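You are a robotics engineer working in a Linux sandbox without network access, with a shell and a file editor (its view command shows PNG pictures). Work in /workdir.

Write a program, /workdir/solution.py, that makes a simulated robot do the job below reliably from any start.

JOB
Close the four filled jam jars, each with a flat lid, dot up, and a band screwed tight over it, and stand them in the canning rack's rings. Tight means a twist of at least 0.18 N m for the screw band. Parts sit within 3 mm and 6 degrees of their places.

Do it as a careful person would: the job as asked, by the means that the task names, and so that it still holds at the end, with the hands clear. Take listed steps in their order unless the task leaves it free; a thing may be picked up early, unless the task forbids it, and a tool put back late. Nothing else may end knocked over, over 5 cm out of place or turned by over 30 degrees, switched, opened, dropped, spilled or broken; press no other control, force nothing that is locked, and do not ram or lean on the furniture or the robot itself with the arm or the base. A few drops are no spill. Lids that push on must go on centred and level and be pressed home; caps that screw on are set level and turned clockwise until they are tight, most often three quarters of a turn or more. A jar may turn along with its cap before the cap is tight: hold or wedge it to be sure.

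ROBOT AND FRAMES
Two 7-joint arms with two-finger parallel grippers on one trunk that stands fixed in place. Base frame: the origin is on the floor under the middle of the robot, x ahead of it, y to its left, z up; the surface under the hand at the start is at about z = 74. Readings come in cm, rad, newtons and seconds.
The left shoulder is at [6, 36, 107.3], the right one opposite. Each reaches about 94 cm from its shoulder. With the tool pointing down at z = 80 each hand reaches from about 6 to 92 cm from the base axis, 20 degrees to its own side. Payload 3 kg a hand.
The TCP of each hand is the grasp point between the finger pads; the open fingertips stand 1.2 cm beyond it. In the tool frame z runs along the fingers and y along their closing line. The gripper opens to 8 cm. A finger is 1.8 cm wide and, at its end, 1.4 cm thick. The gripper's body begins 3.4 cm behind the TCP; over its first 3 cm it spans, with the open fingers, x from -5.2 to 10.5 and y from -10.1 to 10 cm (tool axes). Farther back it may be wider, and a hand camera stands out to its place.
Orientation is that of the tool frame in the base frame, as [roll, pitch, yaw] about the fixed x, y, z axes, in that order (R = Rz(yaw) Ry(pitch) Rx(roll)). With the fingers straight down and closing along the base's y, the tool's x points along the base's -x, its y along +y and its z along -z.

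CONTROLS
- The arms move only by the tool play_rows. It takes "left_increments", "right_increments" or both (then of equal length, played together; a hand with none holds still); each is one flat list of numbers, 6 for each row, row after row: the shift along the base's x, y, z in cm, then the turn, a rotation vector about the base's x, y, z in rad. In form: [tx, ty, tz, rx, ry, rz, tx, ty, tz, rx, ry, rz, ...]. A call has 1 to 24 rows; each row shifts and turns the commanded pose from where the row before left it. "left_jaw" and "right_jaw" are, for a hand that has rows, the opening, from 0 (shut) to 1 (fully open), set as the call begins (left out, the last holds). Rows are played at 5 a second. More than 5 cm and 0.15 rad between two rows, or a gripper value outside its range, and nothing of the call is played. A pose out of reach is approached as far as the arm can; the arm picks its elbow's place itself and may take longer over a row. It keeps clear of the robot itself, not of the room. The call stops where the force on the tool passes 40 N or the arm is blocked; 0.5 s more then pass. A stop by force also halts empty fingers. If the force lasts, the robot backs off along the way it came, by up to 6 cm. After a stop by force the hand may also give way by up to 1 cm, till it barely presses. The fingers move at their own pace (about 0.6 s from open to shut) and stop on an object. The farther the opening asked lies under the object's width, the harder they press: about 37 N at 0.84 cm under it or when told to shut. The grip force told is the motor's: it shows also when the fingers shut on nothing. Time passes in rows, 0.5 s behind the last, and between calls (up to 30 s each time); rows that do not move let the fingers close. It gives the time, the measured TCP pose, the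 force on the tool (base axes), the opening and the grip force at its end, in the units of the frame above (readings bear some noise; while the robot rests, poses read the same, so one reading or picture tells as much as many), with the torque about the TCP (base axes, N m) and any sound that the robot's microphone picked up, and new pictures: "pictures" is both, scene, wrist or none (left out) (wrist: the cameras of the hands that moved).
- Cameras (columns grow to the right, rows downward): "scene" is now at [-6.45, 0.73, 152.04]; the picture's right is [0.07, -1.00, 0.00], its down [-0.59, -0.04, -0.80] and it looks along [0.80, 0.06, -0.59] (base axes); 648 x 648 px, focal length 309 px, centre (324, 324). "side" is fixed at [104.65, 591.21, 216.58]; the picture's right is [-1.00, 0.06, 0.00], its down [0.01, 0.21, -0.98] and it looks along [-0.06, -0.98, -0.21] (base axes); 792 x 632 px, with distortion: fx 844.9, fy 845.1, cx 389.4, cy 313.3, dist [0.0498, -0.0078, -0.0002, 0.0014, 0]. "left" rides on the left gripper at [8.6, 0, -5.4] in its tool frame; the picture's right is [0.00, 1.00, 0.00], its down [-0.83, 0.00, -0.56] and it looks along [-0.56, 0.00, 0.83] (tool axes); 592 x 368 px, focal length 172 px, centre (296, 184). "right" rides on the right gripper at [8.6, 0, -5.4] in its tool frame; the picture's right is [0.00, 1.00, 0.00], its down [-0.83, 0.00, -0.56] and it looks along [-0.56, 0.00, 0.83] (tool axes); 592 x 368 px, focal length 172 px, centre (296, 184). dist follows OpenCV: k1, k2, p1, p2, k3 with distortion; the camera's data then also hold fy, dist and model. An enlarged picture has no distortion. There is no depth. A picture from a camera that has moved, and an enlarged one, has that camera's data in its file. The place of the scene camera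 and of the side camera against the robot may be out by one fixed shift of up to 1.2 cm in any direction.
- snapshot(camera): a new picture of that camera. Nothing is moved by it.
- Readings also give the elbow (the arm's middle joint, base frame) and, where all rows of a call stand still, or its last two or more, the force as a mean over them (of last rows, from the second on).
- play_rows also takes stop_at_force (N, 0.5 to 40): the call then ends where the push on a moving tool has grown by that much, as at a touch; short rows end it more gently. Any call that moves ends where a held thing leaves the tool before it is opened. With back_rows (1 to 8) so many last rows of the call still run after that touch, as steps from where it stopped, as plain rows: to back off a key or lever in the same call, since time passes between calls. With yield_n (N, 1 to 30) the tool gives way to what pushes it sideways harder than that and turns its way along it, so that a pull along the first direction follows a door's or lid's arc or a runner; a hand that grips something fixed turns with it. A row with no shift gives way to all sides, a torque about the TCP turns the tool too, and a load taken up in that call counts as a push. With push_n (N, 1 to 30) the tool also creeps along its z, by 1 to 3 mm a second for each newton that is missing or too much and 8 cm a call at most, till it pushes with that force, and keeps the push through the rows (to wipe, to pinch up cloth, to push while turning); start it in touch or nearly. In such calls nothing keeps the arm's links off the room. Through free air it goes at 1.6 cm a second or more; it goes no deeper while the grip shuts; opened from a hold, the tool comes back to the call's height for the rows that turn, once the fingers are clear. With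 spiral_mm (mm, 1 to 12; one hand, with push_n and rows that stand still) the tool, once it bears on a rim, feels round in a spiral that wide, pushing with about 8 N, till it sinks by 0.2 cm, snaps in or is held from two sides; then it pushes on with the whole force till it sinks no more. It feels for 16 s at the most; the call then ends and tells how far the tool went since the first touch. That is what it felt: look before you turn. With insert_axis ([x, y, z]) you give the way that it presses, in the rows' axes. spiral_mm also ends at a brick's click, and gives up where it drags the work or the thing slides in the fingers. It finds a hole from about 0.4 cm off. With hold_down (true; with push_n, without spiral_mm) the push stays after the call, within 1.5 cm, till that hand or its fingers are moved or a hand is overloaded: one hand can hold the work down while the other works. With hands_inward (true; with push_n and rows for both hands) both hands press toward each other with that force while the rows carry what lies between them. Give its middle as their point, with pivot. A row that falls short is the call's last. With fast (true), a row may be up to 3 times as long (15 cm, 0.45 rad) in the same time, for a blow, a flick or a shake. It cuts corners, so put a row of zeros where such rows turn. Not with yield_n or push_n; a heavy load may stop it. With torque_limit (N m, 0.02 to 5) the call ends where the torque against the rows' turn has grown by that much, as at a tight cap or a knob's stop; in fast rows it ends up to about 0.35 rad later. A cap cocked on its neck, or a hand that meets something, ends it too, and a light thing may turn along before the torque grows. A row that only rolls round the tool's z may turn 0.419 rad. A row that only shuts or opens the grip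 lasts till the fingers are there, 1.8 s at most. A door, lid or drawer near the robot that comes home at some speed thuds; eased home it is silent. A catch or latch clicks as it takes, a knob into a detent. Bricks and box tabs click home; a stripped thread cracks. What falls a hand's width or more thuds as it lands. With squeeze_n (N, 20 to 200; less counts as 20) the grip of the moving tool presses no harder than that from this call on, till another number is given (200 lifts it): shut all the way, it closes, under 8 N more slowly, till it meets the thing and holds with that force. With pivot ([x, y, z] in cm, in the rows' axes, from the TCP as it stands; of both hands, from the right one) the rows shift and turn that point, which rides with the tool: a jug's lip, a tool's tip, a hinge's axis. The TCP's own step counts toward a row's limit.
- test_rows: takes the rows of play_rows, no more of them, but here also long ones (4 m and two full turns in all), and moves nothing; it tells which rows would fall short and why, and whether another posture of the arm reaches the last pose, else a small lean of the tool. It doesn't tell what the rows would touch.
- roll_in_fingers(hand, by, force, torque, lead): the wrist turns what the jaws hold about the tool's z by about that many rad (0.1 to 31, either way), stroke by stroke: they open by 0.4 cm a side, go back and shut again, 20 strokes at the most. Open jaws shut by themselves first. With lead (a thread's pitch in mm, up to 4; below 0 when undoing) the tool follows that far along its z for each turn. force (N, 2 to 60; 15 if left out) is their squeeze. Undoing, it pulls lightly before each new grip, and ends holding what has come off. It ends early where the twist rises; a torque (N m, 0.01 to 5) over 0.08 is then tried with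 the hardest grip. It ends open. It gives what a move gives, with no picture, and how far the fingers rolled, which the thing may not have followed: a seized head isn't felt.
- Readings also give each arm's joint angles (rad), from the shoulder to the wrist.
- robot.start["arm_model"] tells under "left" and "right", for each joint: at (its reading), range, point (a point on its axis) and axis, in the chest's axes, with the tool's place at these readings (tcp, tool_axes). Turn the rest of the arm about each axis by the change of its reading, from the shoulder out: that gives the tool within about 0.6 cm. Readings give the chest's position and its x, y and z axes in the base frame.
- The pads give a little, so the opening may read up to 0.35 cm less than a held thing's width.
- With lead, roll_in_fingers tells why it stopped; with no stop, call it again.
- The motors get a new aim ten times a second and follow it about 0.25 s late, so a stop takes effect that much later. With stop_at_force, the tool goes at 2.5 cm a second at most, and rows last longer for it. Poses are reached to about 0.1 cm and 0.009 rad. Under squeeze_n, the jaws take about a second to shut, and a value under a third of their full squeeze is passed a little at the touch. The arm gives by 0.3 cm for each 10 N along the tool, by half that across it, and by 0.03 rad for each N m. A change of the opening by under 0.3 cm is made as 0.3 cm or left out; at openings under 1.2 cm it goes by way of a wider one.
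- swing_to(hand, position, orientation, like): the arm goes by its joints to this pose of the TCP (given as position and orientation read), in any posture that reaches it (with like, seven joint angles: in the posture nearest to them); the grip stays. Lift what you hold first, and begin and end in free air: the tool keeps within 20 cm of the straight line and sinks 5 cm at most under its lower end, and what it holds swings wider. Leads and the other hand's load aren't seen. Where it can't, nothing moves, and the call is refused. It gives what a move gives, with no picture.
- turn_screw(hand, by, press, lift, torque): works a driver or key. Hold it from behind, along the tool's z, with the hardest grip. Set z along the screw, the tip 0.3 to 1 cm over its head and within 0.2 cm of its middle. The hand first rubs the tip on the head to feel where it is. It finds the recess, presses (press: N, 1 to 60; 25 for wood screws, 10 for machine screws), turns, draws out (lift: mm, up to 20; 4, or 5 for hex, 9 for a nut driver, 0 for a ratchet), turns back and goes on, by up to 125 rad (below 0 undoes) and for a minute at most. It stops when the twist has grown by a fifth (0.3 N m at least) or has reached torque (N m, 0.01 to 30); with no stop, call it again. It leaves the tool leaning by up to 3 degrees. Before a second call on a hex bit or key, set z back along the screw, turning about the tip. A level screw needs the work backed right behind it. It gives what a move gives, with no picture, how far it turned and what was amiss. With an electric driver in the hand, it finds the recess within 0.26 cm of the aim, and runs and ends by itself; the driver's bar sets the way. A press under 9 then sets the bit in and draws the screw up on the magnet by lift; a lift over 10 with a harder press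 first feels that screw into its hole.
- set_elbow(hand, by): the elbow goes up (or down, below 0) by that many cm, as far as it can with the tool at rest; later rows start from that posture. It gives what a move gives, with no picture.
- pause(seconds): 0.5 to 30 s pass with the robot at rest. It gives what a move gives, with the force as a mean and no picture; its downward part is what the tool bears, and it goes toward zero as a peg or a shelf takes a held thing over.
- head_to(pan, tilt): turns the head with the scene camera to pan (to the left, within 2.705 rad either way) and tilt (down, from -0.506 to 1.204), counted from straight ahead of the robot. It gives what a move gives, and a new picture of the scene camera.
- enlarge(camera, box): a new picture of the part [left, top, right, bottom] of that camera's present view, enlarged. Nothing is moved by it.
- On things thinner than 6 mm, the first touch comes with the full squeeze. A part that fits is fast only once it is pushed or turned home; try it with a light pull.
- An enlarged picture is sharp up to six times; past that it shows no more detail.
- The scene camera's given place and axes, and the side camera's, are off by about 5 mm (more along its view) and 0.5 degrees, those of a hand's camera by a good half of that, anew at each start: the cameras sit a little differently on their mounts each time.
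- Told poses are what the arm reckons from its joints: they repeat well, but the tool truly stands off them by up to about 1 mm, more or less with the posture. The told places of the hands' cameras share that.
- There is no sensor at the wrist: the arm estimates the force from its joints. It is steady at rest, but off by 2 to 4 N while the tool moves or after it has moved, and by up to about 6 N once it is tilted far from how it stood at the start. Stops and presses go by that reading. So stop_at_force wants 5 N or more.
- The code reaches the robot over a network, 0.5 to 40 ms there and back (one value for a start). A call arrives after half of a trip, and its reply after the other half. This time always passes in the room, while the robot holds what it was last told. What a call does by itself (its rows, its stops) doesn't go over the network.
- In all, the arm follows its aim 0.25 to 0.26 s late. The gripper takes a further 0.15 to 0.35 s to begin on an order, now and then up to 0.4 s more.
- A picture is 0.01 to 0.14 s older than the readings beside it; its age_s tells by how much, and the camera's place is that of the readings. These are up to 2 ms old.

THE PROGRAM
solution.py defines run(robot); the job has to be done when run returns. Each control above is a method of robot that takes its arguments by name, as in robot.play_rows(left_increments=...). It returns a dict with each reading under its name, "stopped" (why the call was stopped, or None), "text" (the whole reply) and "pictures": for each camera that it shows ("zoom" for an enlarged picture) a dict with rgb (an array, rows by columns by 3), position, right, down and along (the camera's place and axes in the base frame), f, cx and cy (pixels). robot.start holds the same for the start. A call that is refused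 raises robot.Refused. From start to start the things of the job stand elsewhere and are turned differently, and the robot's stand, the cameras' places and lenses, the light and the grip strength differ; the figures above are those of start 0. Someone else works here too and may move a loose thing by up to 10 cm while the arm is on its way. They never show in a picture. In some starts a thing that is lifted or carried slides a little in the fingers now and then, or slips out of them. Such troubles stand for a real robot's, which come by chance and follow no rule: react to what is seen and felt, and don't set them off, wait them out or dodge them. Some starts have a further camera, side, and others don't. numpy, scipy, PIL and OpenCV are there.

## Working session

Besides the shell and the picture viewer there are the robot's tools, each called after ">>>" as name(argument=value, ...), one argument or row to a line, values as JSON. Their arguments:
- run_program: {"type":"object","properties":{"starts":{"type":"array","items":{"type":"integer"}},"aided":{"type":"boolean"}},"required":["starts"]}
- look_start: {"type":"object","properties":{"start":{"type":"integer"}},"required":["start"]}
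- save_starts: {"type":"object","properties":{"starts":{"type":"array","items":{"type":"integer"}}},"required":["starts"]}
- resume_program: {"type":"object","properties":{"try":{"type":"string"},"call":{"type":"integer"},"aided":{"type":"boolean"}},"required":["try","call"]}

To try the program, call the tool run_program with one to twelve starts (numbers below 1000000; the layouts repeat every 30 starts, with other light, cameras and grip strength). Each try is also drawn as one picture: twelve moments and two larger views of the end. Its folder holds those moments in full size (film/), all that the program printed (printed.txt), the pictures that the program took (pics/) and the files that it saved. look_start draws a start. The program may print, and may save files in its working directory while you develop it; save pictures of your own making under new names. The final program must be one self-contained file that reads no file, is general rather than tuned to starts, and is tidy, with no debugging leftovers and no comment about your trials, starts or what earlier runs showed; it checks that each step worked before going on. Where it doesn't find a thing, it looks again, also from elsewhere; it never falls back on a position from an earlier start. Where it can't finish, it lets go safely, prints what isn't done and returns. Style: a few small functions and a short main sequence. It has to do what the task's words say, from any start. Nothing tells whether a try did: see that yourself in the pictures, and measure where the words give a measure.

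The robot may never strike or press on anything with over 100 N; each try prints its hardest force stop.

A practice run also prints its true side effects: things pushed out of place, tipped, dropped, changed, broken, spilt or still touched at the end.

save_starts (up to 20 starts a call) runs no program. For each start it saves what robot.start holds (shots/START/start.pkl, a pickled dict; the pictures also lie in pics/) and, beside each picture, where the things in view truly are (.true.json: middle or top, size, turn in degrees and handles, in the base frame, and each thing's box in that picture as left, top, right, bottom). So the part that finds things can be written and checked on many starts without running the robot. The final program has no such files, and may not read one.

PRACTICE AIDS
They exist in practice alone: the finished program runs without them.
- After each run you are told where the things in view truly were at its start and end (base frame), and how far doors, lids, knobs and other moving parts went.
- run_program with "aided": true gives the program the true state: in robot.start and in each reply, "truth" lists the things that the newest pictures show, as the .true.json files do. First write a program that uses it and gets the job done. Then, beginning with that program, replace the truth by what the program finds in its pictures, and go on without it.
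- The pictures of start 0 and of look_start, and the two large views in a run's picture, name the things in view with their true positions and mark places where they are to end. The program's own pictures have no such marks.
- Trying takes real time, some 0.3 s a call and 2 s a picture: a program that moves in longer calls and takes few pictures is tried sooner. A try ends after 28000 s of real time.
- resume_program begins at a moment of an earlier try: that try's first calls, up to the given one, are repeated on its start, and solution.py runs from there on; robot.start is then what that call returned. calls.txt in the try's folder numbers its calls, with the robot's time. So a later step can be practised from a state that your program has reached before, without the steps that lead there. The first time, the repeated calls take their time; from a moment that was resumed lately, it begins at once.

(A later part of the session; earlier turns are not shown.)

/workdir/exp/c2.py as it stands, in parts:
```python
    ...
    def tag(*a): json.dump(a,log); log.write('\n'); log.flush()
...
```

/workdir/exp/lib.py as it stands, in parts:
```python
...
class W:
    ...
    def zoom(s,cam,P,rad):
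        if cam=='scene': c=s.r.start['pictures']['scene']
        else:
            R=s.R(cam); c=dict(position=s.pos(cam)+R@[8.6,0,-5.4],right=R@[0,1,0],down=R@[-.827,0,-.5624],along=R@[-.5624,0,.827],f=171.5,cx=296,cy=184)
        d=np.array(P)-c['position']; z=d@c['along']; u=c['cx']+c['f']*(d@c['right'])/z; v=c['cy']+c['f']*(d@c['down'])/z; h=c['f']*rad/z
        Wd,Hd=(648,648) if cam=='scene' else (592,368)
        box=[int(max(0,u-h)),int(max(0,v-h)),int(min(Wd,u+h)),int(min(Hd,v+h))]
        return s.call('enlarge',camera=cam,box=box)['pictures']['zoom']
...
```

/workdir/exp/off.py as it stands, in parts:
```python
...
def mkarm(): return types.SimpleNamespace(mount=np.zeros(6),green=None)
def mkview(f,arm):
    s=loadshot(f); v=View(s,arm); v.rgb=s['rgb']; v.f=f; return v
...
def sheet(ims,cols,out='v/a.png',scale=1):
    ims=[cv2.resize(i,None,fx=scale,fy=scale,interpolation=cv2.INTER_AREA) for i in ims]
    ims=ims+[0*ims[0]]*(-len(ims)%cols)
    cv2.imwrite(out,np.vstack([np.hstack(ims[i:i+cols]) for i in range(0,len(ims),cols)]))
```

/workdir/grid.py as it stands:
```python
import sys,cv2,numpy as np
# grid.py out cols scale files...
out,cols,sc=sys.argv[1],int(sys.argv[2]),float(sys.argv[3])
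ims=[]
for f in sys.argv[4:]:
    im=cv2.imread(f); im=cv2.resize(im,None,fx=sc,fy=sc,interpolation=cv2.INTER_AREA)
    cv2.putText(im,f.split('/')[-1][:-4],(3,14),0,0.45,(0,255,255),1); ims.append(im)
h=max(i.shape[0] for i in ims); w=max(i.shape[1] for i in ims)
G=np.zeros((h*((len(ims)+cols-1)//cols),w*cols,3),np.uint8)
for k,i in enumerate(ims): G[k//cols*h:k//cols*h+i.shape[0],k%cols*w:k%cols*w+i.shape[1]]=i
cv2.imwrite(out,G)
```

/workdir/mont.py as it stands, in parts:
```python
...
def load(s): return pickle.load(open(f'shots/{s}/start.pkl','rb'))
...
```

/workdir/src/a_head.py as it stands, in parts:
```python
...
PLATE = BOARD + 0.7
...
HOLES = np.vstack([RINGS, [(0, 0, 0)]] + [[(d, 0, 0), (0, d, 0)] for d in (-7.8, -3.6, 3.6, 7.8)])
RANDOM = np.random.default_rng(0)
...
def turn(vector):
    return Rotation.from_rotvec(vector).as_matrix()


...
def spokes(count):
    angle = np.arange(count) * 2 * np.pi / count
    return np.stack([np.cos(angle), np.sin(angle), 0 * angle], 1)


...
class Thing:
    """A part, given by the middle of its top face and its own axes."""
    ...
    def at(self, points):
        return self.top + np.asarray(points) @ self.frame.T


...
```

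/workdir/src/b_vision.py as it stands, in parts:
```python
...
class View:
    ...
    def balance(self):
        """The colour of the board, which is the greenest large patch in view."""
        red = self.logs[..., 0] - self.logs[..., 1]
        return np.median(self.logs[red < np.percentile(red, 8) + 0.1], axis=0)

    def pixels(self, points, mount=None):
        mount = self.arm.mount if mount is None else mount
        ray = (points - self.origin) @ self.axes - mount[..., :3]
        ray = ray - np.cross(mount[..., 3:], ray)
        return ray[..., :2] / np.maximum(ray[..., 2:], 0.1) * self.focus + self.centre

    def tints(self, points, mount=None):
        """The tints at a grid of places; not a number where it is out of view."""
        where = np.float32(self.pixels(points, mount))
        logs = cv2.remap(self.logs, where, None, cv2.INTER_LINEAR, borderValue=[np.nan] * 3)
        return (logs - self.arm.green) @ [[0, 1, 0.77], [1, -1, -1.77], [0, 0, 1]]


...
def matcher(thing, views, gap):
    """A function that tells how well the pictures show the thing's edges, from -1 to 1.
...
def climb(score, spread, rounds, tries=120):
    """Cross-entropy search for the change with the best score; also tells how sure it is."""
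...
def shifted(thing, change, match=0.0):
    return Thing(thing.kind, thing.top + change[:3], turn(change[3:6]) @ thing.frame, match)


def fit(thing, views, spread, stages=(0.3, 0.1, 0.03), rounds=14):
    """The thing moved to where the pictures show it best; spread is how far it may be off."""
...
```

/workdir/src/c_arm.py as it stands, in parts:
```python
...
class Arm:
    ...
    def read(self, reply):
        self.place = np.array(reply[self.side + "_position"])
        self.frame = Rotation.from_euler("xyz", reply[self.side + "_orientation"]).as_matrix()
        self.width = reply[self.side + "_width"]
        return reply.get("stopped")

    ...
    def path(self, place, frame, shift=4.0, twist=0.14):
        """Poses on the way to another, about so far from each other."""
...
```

>>> run_program(
  starts=[36,49,55,44,58],
  aided=true,
)

```text
start 36: the program ran to its end; ended at 91 s after 60 calls; force stops 0; side effects: none; picture: runs/014_start36/film.png
truly, at the start (base frame, cm): canning rack middle [80.2, 12.0, 77.2], turned -90.0 degrees; filled jam jar middle [75.4, 34.9, 78.2], turned -175.0 degrees; flat jar lid middle [87.0, -4.5, 76.7], turned -90.0 degrees; filled jam jar middle [59.0, 21.7, 76.6], turned -96.0 degrees; flat jar lid middle [87.0, -12.5, 76.7], turned -90.0 degrees; filled jam jar middle [66.7, 30.8, 78.2], turned 169.0 degrees; flat jar lid middle [79.0, -4.5, 76.7], turned -90.0 degrees; filled jam jar middle [74.3, 45.6, 78.2], turned 90.0 degrees; flat jar lid middle [79.0, -12.5, 76.7], turned -90.0 degrees; screw band middle [86.0, -24.3, 75.5], turned 122.0 degrees; screw band middle [65.7, 2.3, 75.5], turned -79.0 degrees; screw band middle [69.5, -11.8, 75.5], turned -90.0 degrees; screw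 band middle [67.0, -21.4, 75.5], turned -41.0 degrees; lid stand middle [83.0, -8.5, 75.6], turned -90.0 degrees; canning board middle [78.0, 12.0, 74.4], turned -90.0 degrees
truly, at the end (base frame, cm): canning rack middle [80.2, 12.0, 77.2], turned -90.0 degrees; filled jam jar middle [75.4, 34.9, 78.2], turned -175.0 degrees; flat jar lid middle [87.0, -4.5, 76.7], turned -90.0 degrees; filled jam jar middle [59.0, 21.7, 76.6], turned -96.0 degrees; flat jar lid middle [87.0, -12.5, 76.7], turned -90.0 degrees; filled jam jar middle [66.7, 30.8, 78.2], turned 169.0 degrees; flat jar lid middle [79.0, -4.5, 76.7], turned -90.0 degrees; filled jam jar middle [74.3, 45.6, 78.2], turned 90.0 degrees; flat jar lid middle [79.0, -12.5, 76.7], turned -90.0 degrees; screw band middle [86.0, -24.3, 75.5], turned 122.0 degrees; screw band middle [65.7, 2.3, 75.5], turned -79.0 degrees; screw band middle [69.5, -11.8, 75.5], turned -90.0 degrees; screw band middle [67.0, -21.4, 75.5], turned -41.0 degrees
the left arm fell short [56.00090627 21.77373479 84.6       ] 37.2883151715297

start 49: the program ran to its end; ended at 82 s after 58 calls; force stops 0; side effects: none; picture: runs/014_start49/film.png
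truly, at the start (base frame, cm): canning rack middle [72.0, 11.5, 77.2], turned 1.0 degrees; filled jam jar middle [80.5, 31.0, 78.2], turned -85.0 degrees; flat jar lid middle [81.8, -4.4, 76.7], turned -90.0 degrees; filled jam jar middle [77.6, 39.1, 78.2], turned -94.0 degrees; flat jar lid middle [81.8, -12.4, 76.7], turned -90.0 degrees; filled jam jar middle [91.0, 42.6, 76.6], turned 85.0 degrees; flat jar lid middle [73.8, -4.4, 76.7], turned -90.0 degrees; filled jam jar middle [69.8, 43.9, 78.2], turned -157.0 degrees; flat jar lid middle [73.8, -12.4, 76.7], turned -90.0 degrees; screw band middle [76.9, -23.8, 75.5], turned -65.0 degrees; screw band middle [64.3, -3.0, 75.5], turned -90.0 degrees; screw band middle [59.1, -10.7, 75.4], turned -2.0 degrees; screw band middle [63.8, -18.5, 75.5], turned -177.0 degrees; lid stand middle [77.8, -8.4, 75.6], turned -90.0 degrees; canning board middle [72.7, 12.1, 74.4], turned -90.0 degrees
truly, at the end (base frame, cm): canning rack middle [72.0, 11.5, 77.2], turned 1.0 degrees; filled jam jar middle [80.5, 31.0, 78.2], turned -85.0 degrees; flat jar lid middle [81.8, -4.4, 76.7], turned -90.0 degrees; filled jam jar middle [77.6, 39.1, 78.2], turned -94.0 degrees; flat jar lid middle [81.8, -12.4, 76.7], turned -90.0 degrees; filled jam jar middle [91.0, 42.6, 76.6], turned 85.0 degrees; flat jar lid middle [73.8, -4.4, 76.7], turned -90.0 degrees; filled jam jar middle [69.8, 43.9, 78.2], turned -157.0 degrees; flat jar lid middle [73.8, -12.4, 76.7], turned -90.0 degrees; screw band middle [76.9, -23.8, 75.5], turned -65.0 degrees; screw band middle [64.3, -3.0, 75.5], turned -90.0 degrees; screw band middle [59.1, -10.7, 75.4], turned -2.0 degrees; screw band middle [63.8, -18.5, 75.5], turned -177.0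 degrees

start 55: the program ran to its end; ended at 85 s after 58 calls; force stops 0; side effects: none; picture: runs/014_start55/film.png
truly, at the start (base frame, cm): canning rack middle [75.5, 3.9, 77.2], turned -88.0 degrees; filled jam jar middle [54.1, 2.0, 76.6], turned -81.0 degrees; flat jar lid middle [82.9, -12.3, 76.7], turned -88.0 degrees; filled jam jar middle [81.4, 29.6, 78.2], turned 118.0 degrees; flat jar lid middle [83.2, -20.3, 76.7], turned -88.0 degrees; filled jam jar middle [67.7, 19.4, 78.2], turned -20.0 degrees; flat jar lid middle [74.9, -12.6, 76.7], turned -88.0 degrees; filled jam jar middle [70.1, 28.4, 78.2], turned -142.0 degrees; flat jar lid middle [75.2, -20.6, 76.7], turned -88.0 degrees; screw band middle [81.8, -29.3, 75.5], turned -34.0 degrees; screw band middle [80.3, 19.7, 75.5], turned 20.0 degrees; screw band middle [60.1, -19.4, 75.3], turned -49.0 degrees; screw band middle [60.8, -30.9, 75.3], turned -81.0 degrees; canning board middle [73.3, 3.8, 74.4], turned -88.0 degrees; canning leaflet middle [99.8, 3.0, 87.3], turned -88.0 degrees; lid stand middle [79.0, -16.5, 75.6], turned -88.0 degrees
truly, at the end (base frame, cm): canning rack middle [75.5, 3.9, 77.2], turned -88.0 degrees; filled jam jar middle [54.1, 2.0, 76.6], turned -81.0 degrees; flat jar lid middle [82.9, -12.3, 76.7], turned -88.0 degrees; filled jam jar middle [81.4, 29.6, 78.2], turned 118.0 degrees; flat jar lid middle [83.2, -20.3, 76.7], turned -88.0 degrees; filled jam jar middle [67.7, 19.4, 78.2], turned -20.0 degrees; flat jar lid middle [74.9, -12.6, 76.7], turned -88.0 degrees; filled jam jar middle [70.1, 28.4, 78.2], turned -142.0 degrees; flat jar lid middle [75.2, -20.6, 76.7], turned -88.0 degrees; screw band middle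 [81.8, -29.3, 75.5], turned -34.0 degrees; screw band middle [80.3, 19.7, 75.5], turned 20.0 degrees; screw band middle [60.1, -19.4, 75.3], turned -49.0 degrees; screw band middle [60.8, -30.9, 75.3], turned -81.0 degrees

start 44: the program ran to its end; ended at 85 s after 58 calls; force stops 0; side effects: none; picture: runs/014_start44/film.png
truly, at the start (base frame, cm): canning rack middle [75.2, 7.0, 77.2], turned -90.0 degrees; filled jam jar middle [58.1, 4.3, 77.9], turned 147.0 degrees; flat jar lid middle [82.0, -9.5, 76.7], turned -90.0 degrees; filled jam jar middle [78.7, 27.4, 78.2], turned 123.0 degrees; flat jar lid middle [82.0, -17.5, 76.7], turned -90.0 degrees; filled jam jar middle [58.0, 14.1, 77.9], turned -138.0 degrees; flat jar lid middle [74.0, -9.5, 76.7], turned -90.0 degrees; filled jam jar middle [74.3, 40.9, 78.2], turned -30.0 degrees; flat jar lid middle [74.0, -17.5, 76.7], turned -90.0 degrees; screw band middle [87.2, -25.1, 75.3], turned -54.0 degrees; screw band middle [65.9, -8.8, 75.5], turned -173.0 degrees; screw band middle [64.5, -16.8, 75.5], turned -90.0 degrees; screw band middle [63.7, -27.7, 75.5], turned 122.0 degrees; lid stand middle [78.0, -13.5, 75.6], turned -90.0 degrees; canning board middle [73.0, 7.0, 74.4], turned -90.0 degrees
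truly, at the end (base frame, cm): canning rack middle [75.2, 7.0, 77.2], turned -90.0 degrees; filled jam jar middle [58.1, 4.3, 77.9], turned 147.0 degrees; flat jar lid middle [82.0, -9.5, 76.7], turned -90.0 degrees; filled jam jar middle [78.7, 27.4, 78.2], turned 123.0 degrees; flat jar lid middle [82.0, -17.5, 76.7], turned -90.0 degrees; filled jam jar middle [58.0, 14.1, 77.9], turned -138.0 degrees; flat jar lid middle [74.0, -9.5, 76.7], turned -90.0 degrees; filled jam jar middle [74.3, 40.9, 78.2], turned -30.0 degrees; flat jar lid middle [74.0, -17.5, 76.7], turned -90.0 degrees; screw band middle [87.2, -25.1, 75.3], turned -54.0 degrees; screw band middle [65.9, -8.8, 75.5], turned -173.0 degrees; screw band middle [64.5, -16.8, 75.5], turned -90.0 degrees; screw band middle [63.7, -27.7, 75.5], turned 122.0 degrees

start 58: the program ran to its end; ended at 89 s after 59 calls; force stops 0; side effects: none; picture: runs/014_start58/film.png
truly, at the start (base frame, cm): canning rack middle [75.2, 2.0, 77.2], turned -90.0 degrees; filled jam jar middle [91.3, 28.2, 76.6], turned -95.0 degrees; flat jar lid middle [82.0, -14.5, 76.7], turned -90.0 degrees; filled jam jar middle [78.1, 27.5, 78.2], turned 162.0 degrees; flat jar lid middle [82.0, -22.5, 76.7], turned -90.0 degrees; filled jam jar middle [54.9, 24.5, 76.6], turned 87.0 degrees; flat jar lid middle [74.0, -14.5, 76.7], turned -90.0 degrees; filled jam jar middle [69.0, 29.5, 78.2], turned -45.0 degrees; flat jar lid middle [74.0, -22.5, 76.7], turned -90.0 degrees; screw band middle [67.7, -33.7, 75.5], turned 40.0 degrees; screw band middle [60.5, -1.9, 75.5], turned 8.0 degrees; screw band middle [64.5, -21.8, 75.5], turned -90.0 degrees; screw band middle [58.7, -32.5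, 75.2], turned 104.0 degrees; canning board middle [73.0, 2.0, 74.4], turned -90.0 degrees; lid stand middle [78.0, -18.5, 75.6], turned -90.0 degrees
truly, at the end (base frame, cm): canning rack middle [75.2, 2.0, 77.2], turned -90.0 degrees; filled jam jar middle [91.3, 28.2, 76.6], turned -95.0 degrees; flat jar lid middle [82.0, -14.5, 76.7], turned -90.0 degrees; filled jam jar middle [78.1, 27.5, 78.2], turned 162.0 degrees; flat jar lid middle [82.0, -22.5, 76.7], turned -90.0 degrees; filled jam jar middle [54.9, 24.5, 76.6], turned 87.0 degrees; flat jar lid middle [74.0, -14.5, 76.7], turned -90.0 degrees; filled jam jar middle [69.0, 29.5, 78.2], turned -45.0 degrees; flat jar lid middle [74.0, -22.5, 76.7], turned -90.0 degrees; screw band middle [67.7, -33.7, 75.5], turned 40.0 degrees; screw band middle [60.5, -1.9, 75.5], turned 8.0 degrees; screw band middle [64.5, -21.8, 75.5], turned -90.0 degrees; screw band middle [58.7, -32.5, 75.2], turned 104.0 degrees
```

```bash
cd /workdir && sed -n '24,42p' runs/014_start36/calls.txt | cut -c1-250; python3 - <<'E'
import pickle,numpy as np
s=pickle.load(open('shots/0/start.pkl','rb')); m=s['arm_model']['left']
for j in (m['joints'] if 'joints' in m else m): print(j)
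print({k:v for k,v in m.items() if k!='joints'})
E
python3 grid.py v/a.png 4 0.8 $(for r in 36 49 55; do ls runs/014_start$r/pics/*zoom.png | sed -n '1,3p;8,11p;12p'; done)
```

```text
24 34.0 s play_rows
25 34.0 s enlarge
26 35.1 s play_rows
27 37.9 s play_rows
28 38.6 s play_rows
29 39.3 s play_rows
30 40.1 s play_rows
31 41.0 s play_rows
32 46.3 s play_rows
33 47.6 s play_rows
34 48.8 s play_rows
35 48.8 s enlarge
36 49.9 s play_rows
37 52.8 s play_rows
38 54.0 s play_rows
39 54.0 s enlarge
40 55.1 s play_rows
41 57.6 s play_rows
42 62.0 s swing_to
at
range
point
axis
slides
tcp
tool_axes
{'at': [0.07051, -0.09547, 0.08151, 2.29109, 0.00908, 0.94597, 0.14539], 'range': [[-2.86234, 2.86234], [-1.72788, 1.72788], [-2.86234, 2.86234], [0.10472, 3.03687], [-2.86234, 2.86234], [-0.57596, 3.12414], [-3.64774, 2.07694]], 'point': [[6.0, 36.0, 0.0], [6.0, 36.0, 0.0], [3.0, 36.21, 31.46], [11.11, 34.97, 32.24], [46.68, 29.65, 16.45], [46.68, 29.65, 16.45], [55.39, 28.38, 5.75]], 'axis': [[0.0, 0.0, -1.0], [0.0704, 0.9975, 0.0], [0.095, -0.0067, -0.9955], [0.1511, 0.9885, 0.0078], [-0.8022, 0.118, 0.5853], [0.1458, 0.9893, 0.0003], [0.0004, -0.0004, 1.0]], 'slides': [False, False, False, False, False, False, False], 'tcp': [55.38, 28.38, -4.25], 'tool_axes': [[-1.0, 0.0008, 0.0004], [0.0008, 1.0, 0.0004], [-0.0004, 0.0004, -1.0]]}
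```

View /workdir/v/a.png

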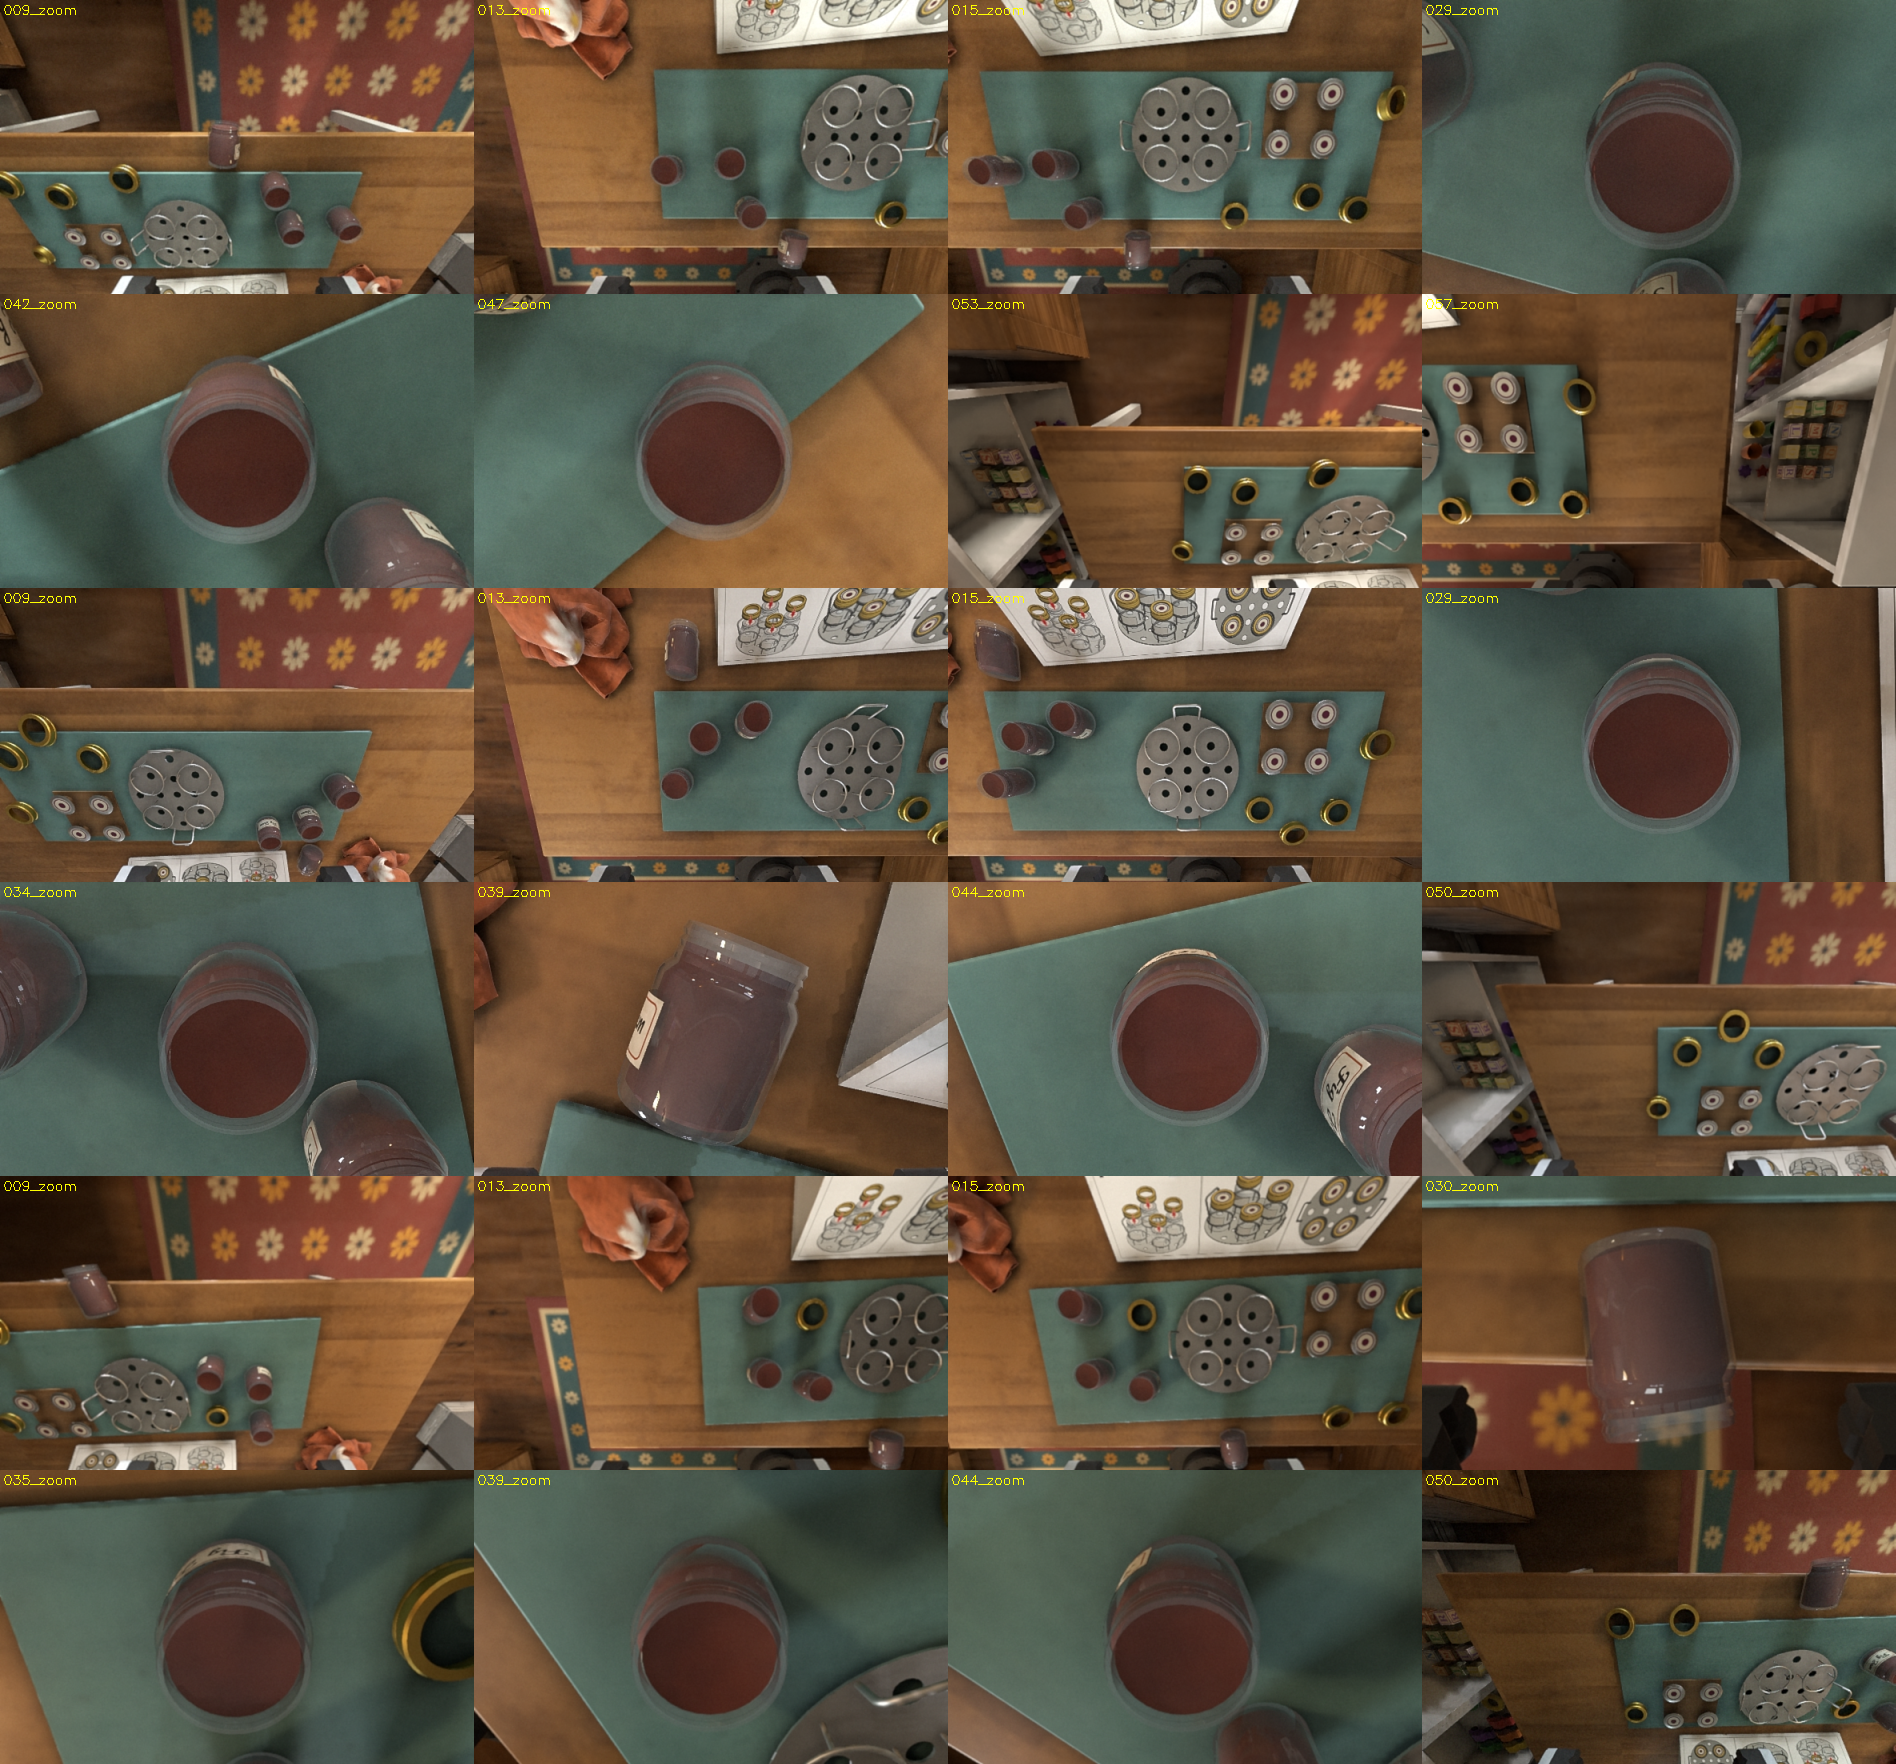

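```bash
cd /workdir && cat >> exp/off.py <<'E'
import os,pickle
def calib(arm,rack,vs):
    arm.mount=np.zeros(6)
    for gap,k in((.4,1),(.15,.5),(.05,.2)):
        m=matcher(rack,vs,gap); ch=climb(m,k*np.array([.3,.3,0,0,0,.02,.2,.2,.2,.006,.006,.006]),30,180)
        rack=shifted(rack,ch); arm.mount=arm.mount+ch[6:]
    return rack
def loadrun(run):
    fs=sorted(glob.glob(f'runs/{run}/pics/*zoom.png'))
    if os.path.exists(f'runs/{run}/tags.txt'): tags=[json.loads(l) for l in open(f'runs/{run}/tags.txt')]
    else: tags=[json.loads(l[4:]) for l in open(f'runs/{run}/printed.txt') if l.startswith('PIC')]
    T={}
    for f in sorted(glob.glob(f'shots/{int(run.split("start")[1])%30}/pics/*.true.json')):
        for t in json.load(open(f))['things']: T[(t['name'],tuple(t['centre']))]=t
    T=list(T.values()); rk=[t for t in T if 'rack' in t['name']][0]
    arms={h:mkarm() for h in('left','right')}; V=[mkview(f,arms[t[1]]) for f,t in zip(fs,tags)]
    for v,t in zip(V,tags): v.tag=t
    cache=f'runs/{run}/cal.pkl'; C=pickle.load(open(cache,'rb')) if os.path.exists(cache) else {}
    for h,arm in arms.items():
        arm.green=[v for v in V if v.tag[:2]==['survey',h]][-1].balance()
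        if h not in C:
            vs=[v for v in V if v.tag[:2]==['rack',h]]; vs=vs[:3]+vs[-1:]
            r=calib(arm,Thing('rack',np.r_[rk['centre'][:2],PLATE],turn([0,0,np.radians(rk['yaw'])])),vs); C[h]=(arm.mount,r.top-np.r_[rk['centre'][:2],PLATE])
        arm.mount,arm.off=C[h]
    pickle.dump(C,open(cache,'wb'))
    return V,T,arms
RUNS=['013_start40','013_start57']+['014_start%d'%k for k in(36,49,55,44,58)]
E
cat > exp/t2.py <<'E'
exec(open('exp/off.py').read())
items=[]
for run in RUNS:
    V,T,arms=loadrun(run); print(run,*[(a.mount*[1,1,1,100,100,100],a.off[:2]) for a in arms.values()])
    for v in V:
        if len(v.tag)>2 and 'jar'==v.tag[0][-3:]:
            c=np.array(v.tag[2]); items.append((v,c))
# mean radial profile of tints around upright jars at the disk height, and side-on crops of the lying ones
ims=[]
for v,c in items:
    if c[2]>78.1: continue
    t=v.logs-v.arm.green; t=t@np.array([[0,1,.77],[1,-1,-1.77],[0,0,1]])
    ims+= [v.rgb[:,120:472,::-1].copy(),cv2.applyColorMap(np.uint8(((t[:,120:472,2]+.1)/.7).clip(0,1)*255),cv2.COLORMAP_TURBO)]
sheet(ims,6,scale=.8)
rs=np.arange(1.8,2.9,.05)
for v,c in items:
    if c[2]<78.1: continue
    eye=v.origin-c
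    if np.hypot(*eye[:2])>2.5: continue
    P=c+v.arm.off+[0,0,2.7]+rs[:,None,None]*spokes(60)[None]
    print(np.nanmedian(v.tints(P),1)[:,1].round(2))
print(rs)
E
python3 exp/t2.py
```

```text
013_start40 (array([ 0.237, -0.087,  0.093, -0.082,  0.389, -0.597]), array([ 0.003, -0.171])) (array([ 0.212, -0.177,  0.418, -0.644, -0.512, -0.594]), array([-0.022, -0.027]))
013_start57 (array([ 0.   , -0.087, -0.018,  0.02 , -0.229,  0.206]), array([-0.071, -0.037])) (array([ 0.109,  0.023,  0.38 ,  0.104,  0.035, -0.625]), array([-0.042, -0.061]))
014_start36 (array([-0.017,  0.171, -0.029,  0.438, -0.464,  0.488]), array([-0.114,  0.113])) (array([-0.058, -0.321,  0.521, -0.307,  0.913, -1.325]), array([0.008, 0.094]))
014_start49 (array([-0.195, -0.006, -0.013, -0.299,  0.081,  1.305]), array([0.041, 0.012])) (array([ 0.131, -0.032, -0.171,  0.322,  0.712, -0.811]), array([ 0.078, -0.091]))
014_start55 (array([ 0.059, -0.31 , -0.115,  0.024, -0.213,  1.696]), array([-0.049, -0.016])) (array([-0.014, -0.18 , -0.37 , -0.215,  0.495, -1.059]), array([-0.082, -0.095]))
014_start44 (array([-0.073,  0.242, -0.987,  0.1  ,  0.286,  1.448]), array([-0.092,  0.044])) (array([ 0.071,  0.199,  0.228,  0.118, -0.439, -0.513]), array([-0.008, -0.078]))
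014_start58 (array([-0.216,  0.176, -0.463, -0.215,  1.536,  0.135]), array([-0.108, -0.006])) (array([ 0.255,  0.128, -0.03 ,  0.199, -0.31 , -0.252]), array([ 0.004, -0.053]))
[0.79 0.79 0.8  0.79 0.78 0.77 0.72 0.7  0.59 0.36 0.28 0.26 0.2  0.17 0.11 0.1  0.06 0.04 0.03 0.03 0.03 0.03]
[0.77 0.77 0.77 0.77 0.76 0.75 0.72 0.67 0.57 0.4  0.28 0.2  0.17 0.17 0.13 0.07 0.04 0.04 0.04 0.04 0.03 0.04]
[1.8  1.85 1.9  1.95 2.   2.05 2.1  2.15 2.2  2.25 2.3  2.35 2.4  2.45 2.5  2.55 2.6  2.65 2.7  2.75 2.8  2.85]
```

View /workdir/v/a.png

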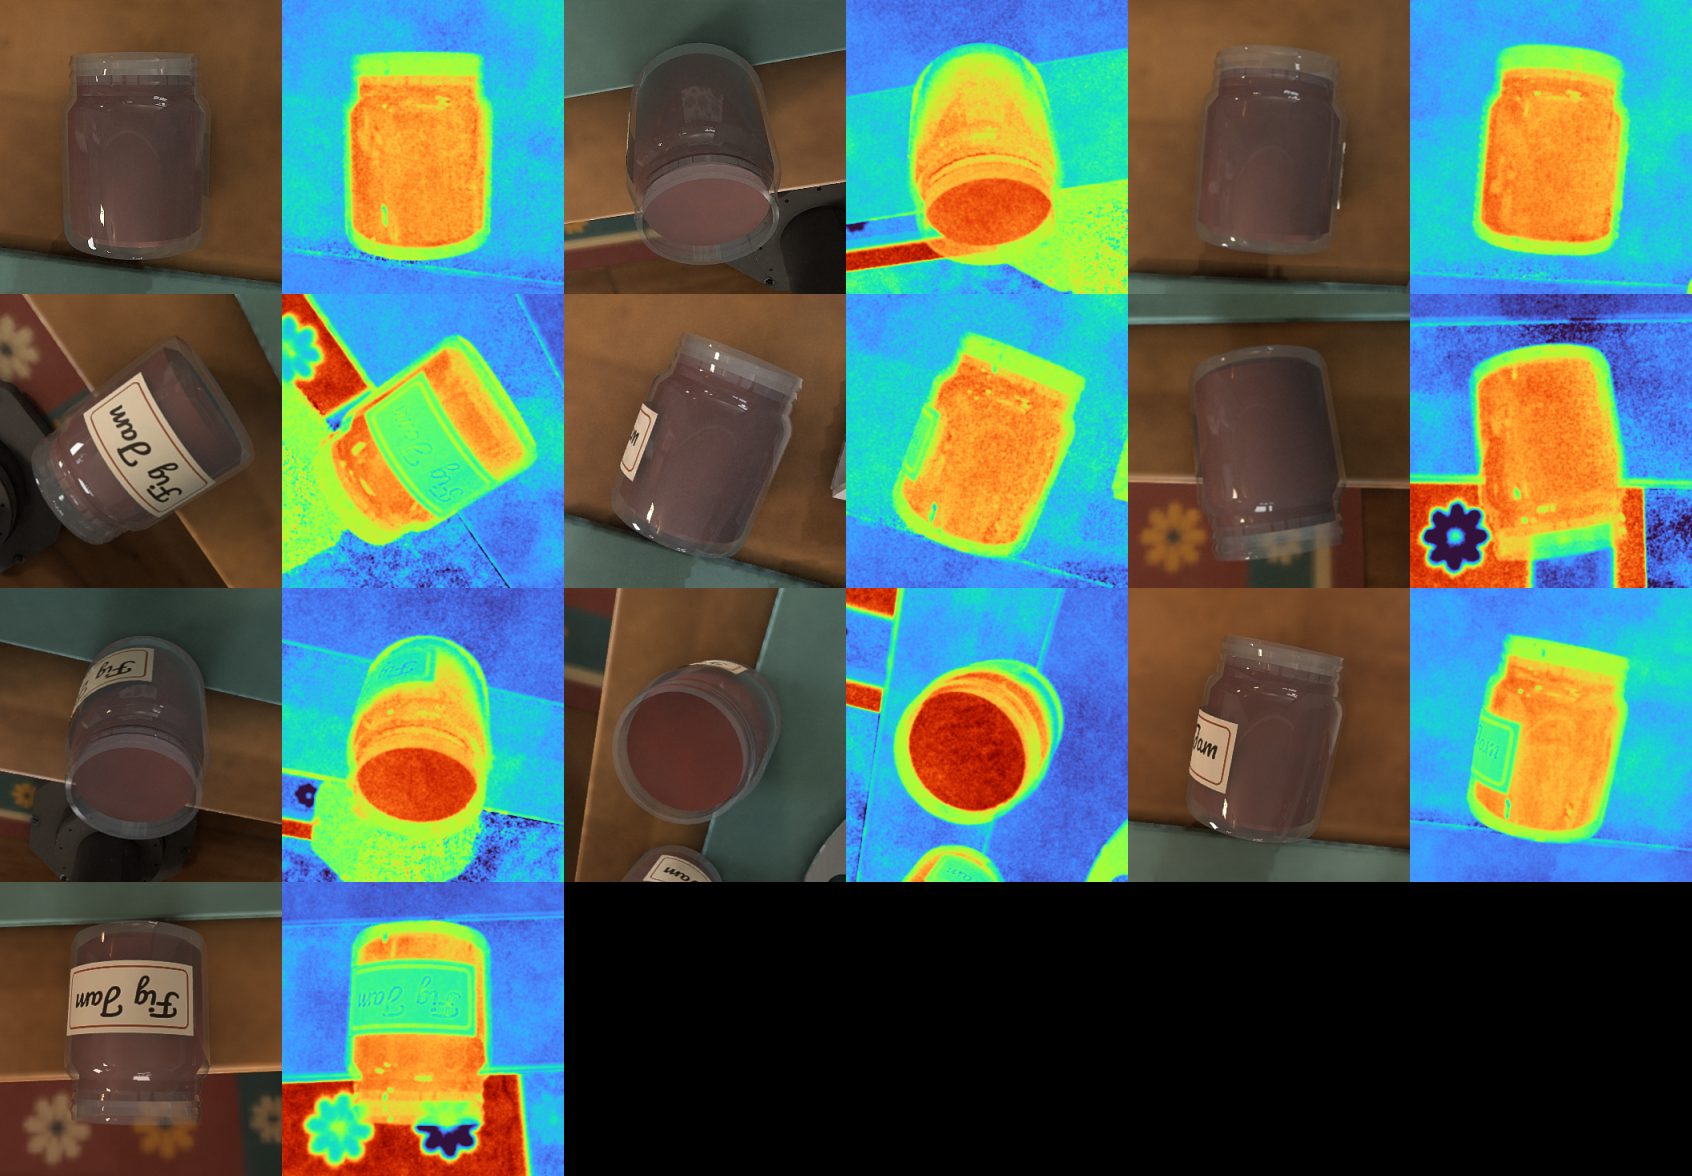

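```bash
cd /workdir && cat > exp/t3.py <<'E'
exec(open('exp/off.py').read())
from scipy.optimize import least_squares
def calib2(arm,rack,views):
    arm.mount=np.zeros(6)
    fits=[fit(rack,[v],[.4,.4,.4,.01,.01,.02],rounds=20) for v in views]
    seen=[v.pixels(f.at(HOLES)) for v,f in zip(views,fits)]
    def res(c):
        r=shifted(rack,[c[6],c[7],c[9],0,0,c[8]])
        return np.concatenate([(v.pixels(r.at(HOLES),c[:6])-s).ravel() for v,s in zip(views,seen)]+[c[:6]/[.3,.3,.3,.006,.006,.006],[c[9]/.03]])
    r=least_squares(res,np.zeros(10)); arm.mount=r.x[:6]
    return shifted(rack,[r.x[6],r.x[7],r.x[9],0,0,r.x[8]]),np.sqrt((r.fun[:-7].reshape(len(views),-1)**2).mean(1)),[f.match for f in fits]
for run in RUNS:
    V,T,arms=loadrun(run); rk=[t for t in T if 'rack' in t['name']][0]; C={}
    for h,arm in arms.items():
        vs=[v for v in V if v.tag[:2]==['rack',h]]; vs=vs[:3]+vs[-1:]; c=np.r_[rk['centre'][:2],PLATE]
        for rep in range(2):
            t0=time.time(); r,e,m=calib2(arm,Thing('rack',c+[*RANDOM.normal(0,.2,2),0],turn([0,0,np.radians(rk['yaw'])])),vs)
            print(run[4:],h[0],(arm.mount*[1,1,1,100,100,100]).round(2),(r.top-c).round(2),e.round(1),np.round(m,2),round(time.time()-t0,1))
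        C[h]=(arm.mount,r.top-c)
    pickle.dump(C,open(f'runs/{run}/cal.pkl','wb'))
E
python3 exp/t3.py
```

```text
start40 l [ 0.24 -0.09  0.11 -0.09  0.24  0.09] [ 0.01 -0.18 -0.02] [0.7 1.3 0.8 0.3] [0.96 0.77 0.7  0.94] 0.8
start40 l [ 0.24 -0.09  0.11 -0.1   0.25  0.12] [ 0.01 -0.18 -0.02] [0.7 1.2 0.8 0.3] [0.96 0.77 0.7  0.94] 0.8
start40 r [ 0.15 -0.1   0.45 -0.31 -0.3  -0.37] [-0.01 -0.02 -0.02] [0.5 0.4 0.4 0.6] [0.98 0.83 0.69 0.96] 0.8
start40 r [ 0.15 -0.1   0.45 -0.31 -0.3  -0.36] [-0.01 -0.02 -0.02] [0.5 0.4 0.4 0.6] [0.98 0.83 0.69 0.96] 0.8
start57 l [-0.01 -0.1  -0.   -0.   -0.13 -0.02] [-0.07 -0.04 -0.01] [0.2 0.3 0.2 0.2] [0.94 0.74 0.62 0.92] 0.7
start57 l [-0.01 -0.1  -0.01 -0.01 -0.13 -0.02] [-0.07 -0.04 -0.01] [0.2 0.3 0.2 0.2] [0.94 0.74 0.62 0.92] 0.7
start57 r [ 0.12 -0.    0.38  0.02 -0.09 -0.37] [-0.04 -0.06 -0.01] [0.2 0.4 0.2 0.2] [0.98 0.83 0.78 0.94] 0.7
start57 r [ 0.12  0.01  0.38  0.06 -0.08 -0.37] [-0.04 -0.06 -0.01] [0.2 0.4 0.2 0.2] [0.98 0.83 0.78 0.94] 0.7
start36 l [-0.1   0.14 -0.02  0.35 -0.    0.  ] [-0.11  0.11 -0.01] [0.2 0.4 0.3 0.1] [0.95 0.76 0.67 0.9 ] 0.7
start36 l [-0.1   0.14 -0.02  0.35  0.01  0.02] [-0.11  0.11 -0.01] [0.2 0.4 0.3 0.1] [0.95 0.76 0.67 0.9 ] 0.7
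start36 r [ 0.05 -0.23  0.56  0.09  0.19 -0.24] [ 0.01  0.09 -0.01] [0.2 0.4 0.3 0.3] [0.96 0.84 0.65 0.95] 0.7
start36 r [ 0.05 -0.23  0.56  0.09  0.2  -0.25] [ 0.01  0.1  -0.01] [0.2 0.4 0.3 0.3] [0.96 0.84 0.65 0.95] 0.7
start49 l [-0.17 -0.   -0.01 -0.27  0.2   0.62] [ 0.06  0.01 -0.02] [0.2 0.5 0.3 0.2] [0.95 0.78 0.69 0.92] 0.7
start49 l [-0.16 -0.04 -0.04 -0.46  0.1   0.84] [ 0.05  0.01 -0.02] [0.2 0.4 0.4 0.3] [0.95 0.78 0.69 0.92] 0.7
start49 r [ 0.21 -0.05 -0.18  0.23  0.3  -0.41] [ 0.07 -0.1   0.01] [0.2 0.3 0.3 0.2] [0.96 0.84 0.64 0.94] 0.7
start49 r [ 0.21 -0.05 -0.19  0.22  0.31 -0.44] [ 0.07 -0.1   0.01] [0.2 0.3 0.3 0.2] [0.96 0.84 0.64 0.94] 0.7
start55 l [ 0.   -0.25 -0.07  0.32  0.27  0.63] [-0.04 -0.02 -0.02] [0.2 0.3 0.2 0.3] [0.93 0.73 0.64 0.9 ] 0.7
start55 l [ 0.01 -0.25 -0.07  0.32  0.26  0.64] [-0.04 -0.02 -0.02] [0.2 0.3 0.2 0.3] [0.93 0.73 0.64 0.9 ] 0.7
start55 r [ 0.05 -0.16 -0.34 -0.08  0.08 -0.4 ] [-0.08 -0.09 -0.02] [0.2 0.3 0.2 0.2] [0.97 0.86 0.72 0.96] 0.7
start55 r [ 0.05 -0.16 -0.34 -0.07  0.07 -0.41] [-0.08 -0.09 -0.02] [0.2 0.3 0.2 0.2] [0.97 0.86 0.72 0.96] 0.7
start44 l [-0.06  0.23 -0.93  0.16  0.45  0.6 ] [-0.08  0.04 -0.03] [0.2 0.5 0.2 0.3] [0.95 0.78 0.71 0.94] 0.7
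start44 l [-0.06  0.23 -0.93  0.16  0.47  0.59] [-0.08  0.04 -0.03] [0.2 0.5 0.2 0.3] [0.95 0.78 0.71 0.94] 0.7
start44 r [ 0.06  0.16  0.22 -0.06 -0.36 -0.68] [-0.01 -0.08 -0.01] [0.3 0.3 0.4 0.2] [0.97 0.85 0.74 0.95] 0.7
start44 r [ 0.07  0.18  0.24  0.07 -0.48 -0.41] [-0.   -0.07 -0.01] [0.3 0.3 0.3 0.2] [0.97 0.85 0.73 0.95] 0.7
start58 l [-0.09  0.2  -0.37  0.02  0.96  0.35] [-0.09 -0.01 -0.05] [0.6 0.3 0.5 0.5] [0.96 0.8  0.7  0.95] 0.7
start58 l [-0.09  0.2  -0.37  0.02  0.97  0.35] [-0.09 -0.01 -0.05] [0.6 0.3 0.5 0.5] [0.96 0.8  0.7  0.95] 0.7
start58 r [ 0.25  0.11 -0.02  0.15 -0.35 -0.07] [ 0.01 -0.06 -0.01] [0.1 0.5 0.4 0.2] [0.96 0.79 0.67 0.95] 0.7
start58 r [ 0.25  0.11 -0.03  0.15 -0.35 -0.04] [ 0.01 -0.06 -0.01] [0.1 0.4 0.4 0.2] [0.96 0.79 0.68 0.95] 0.7
```

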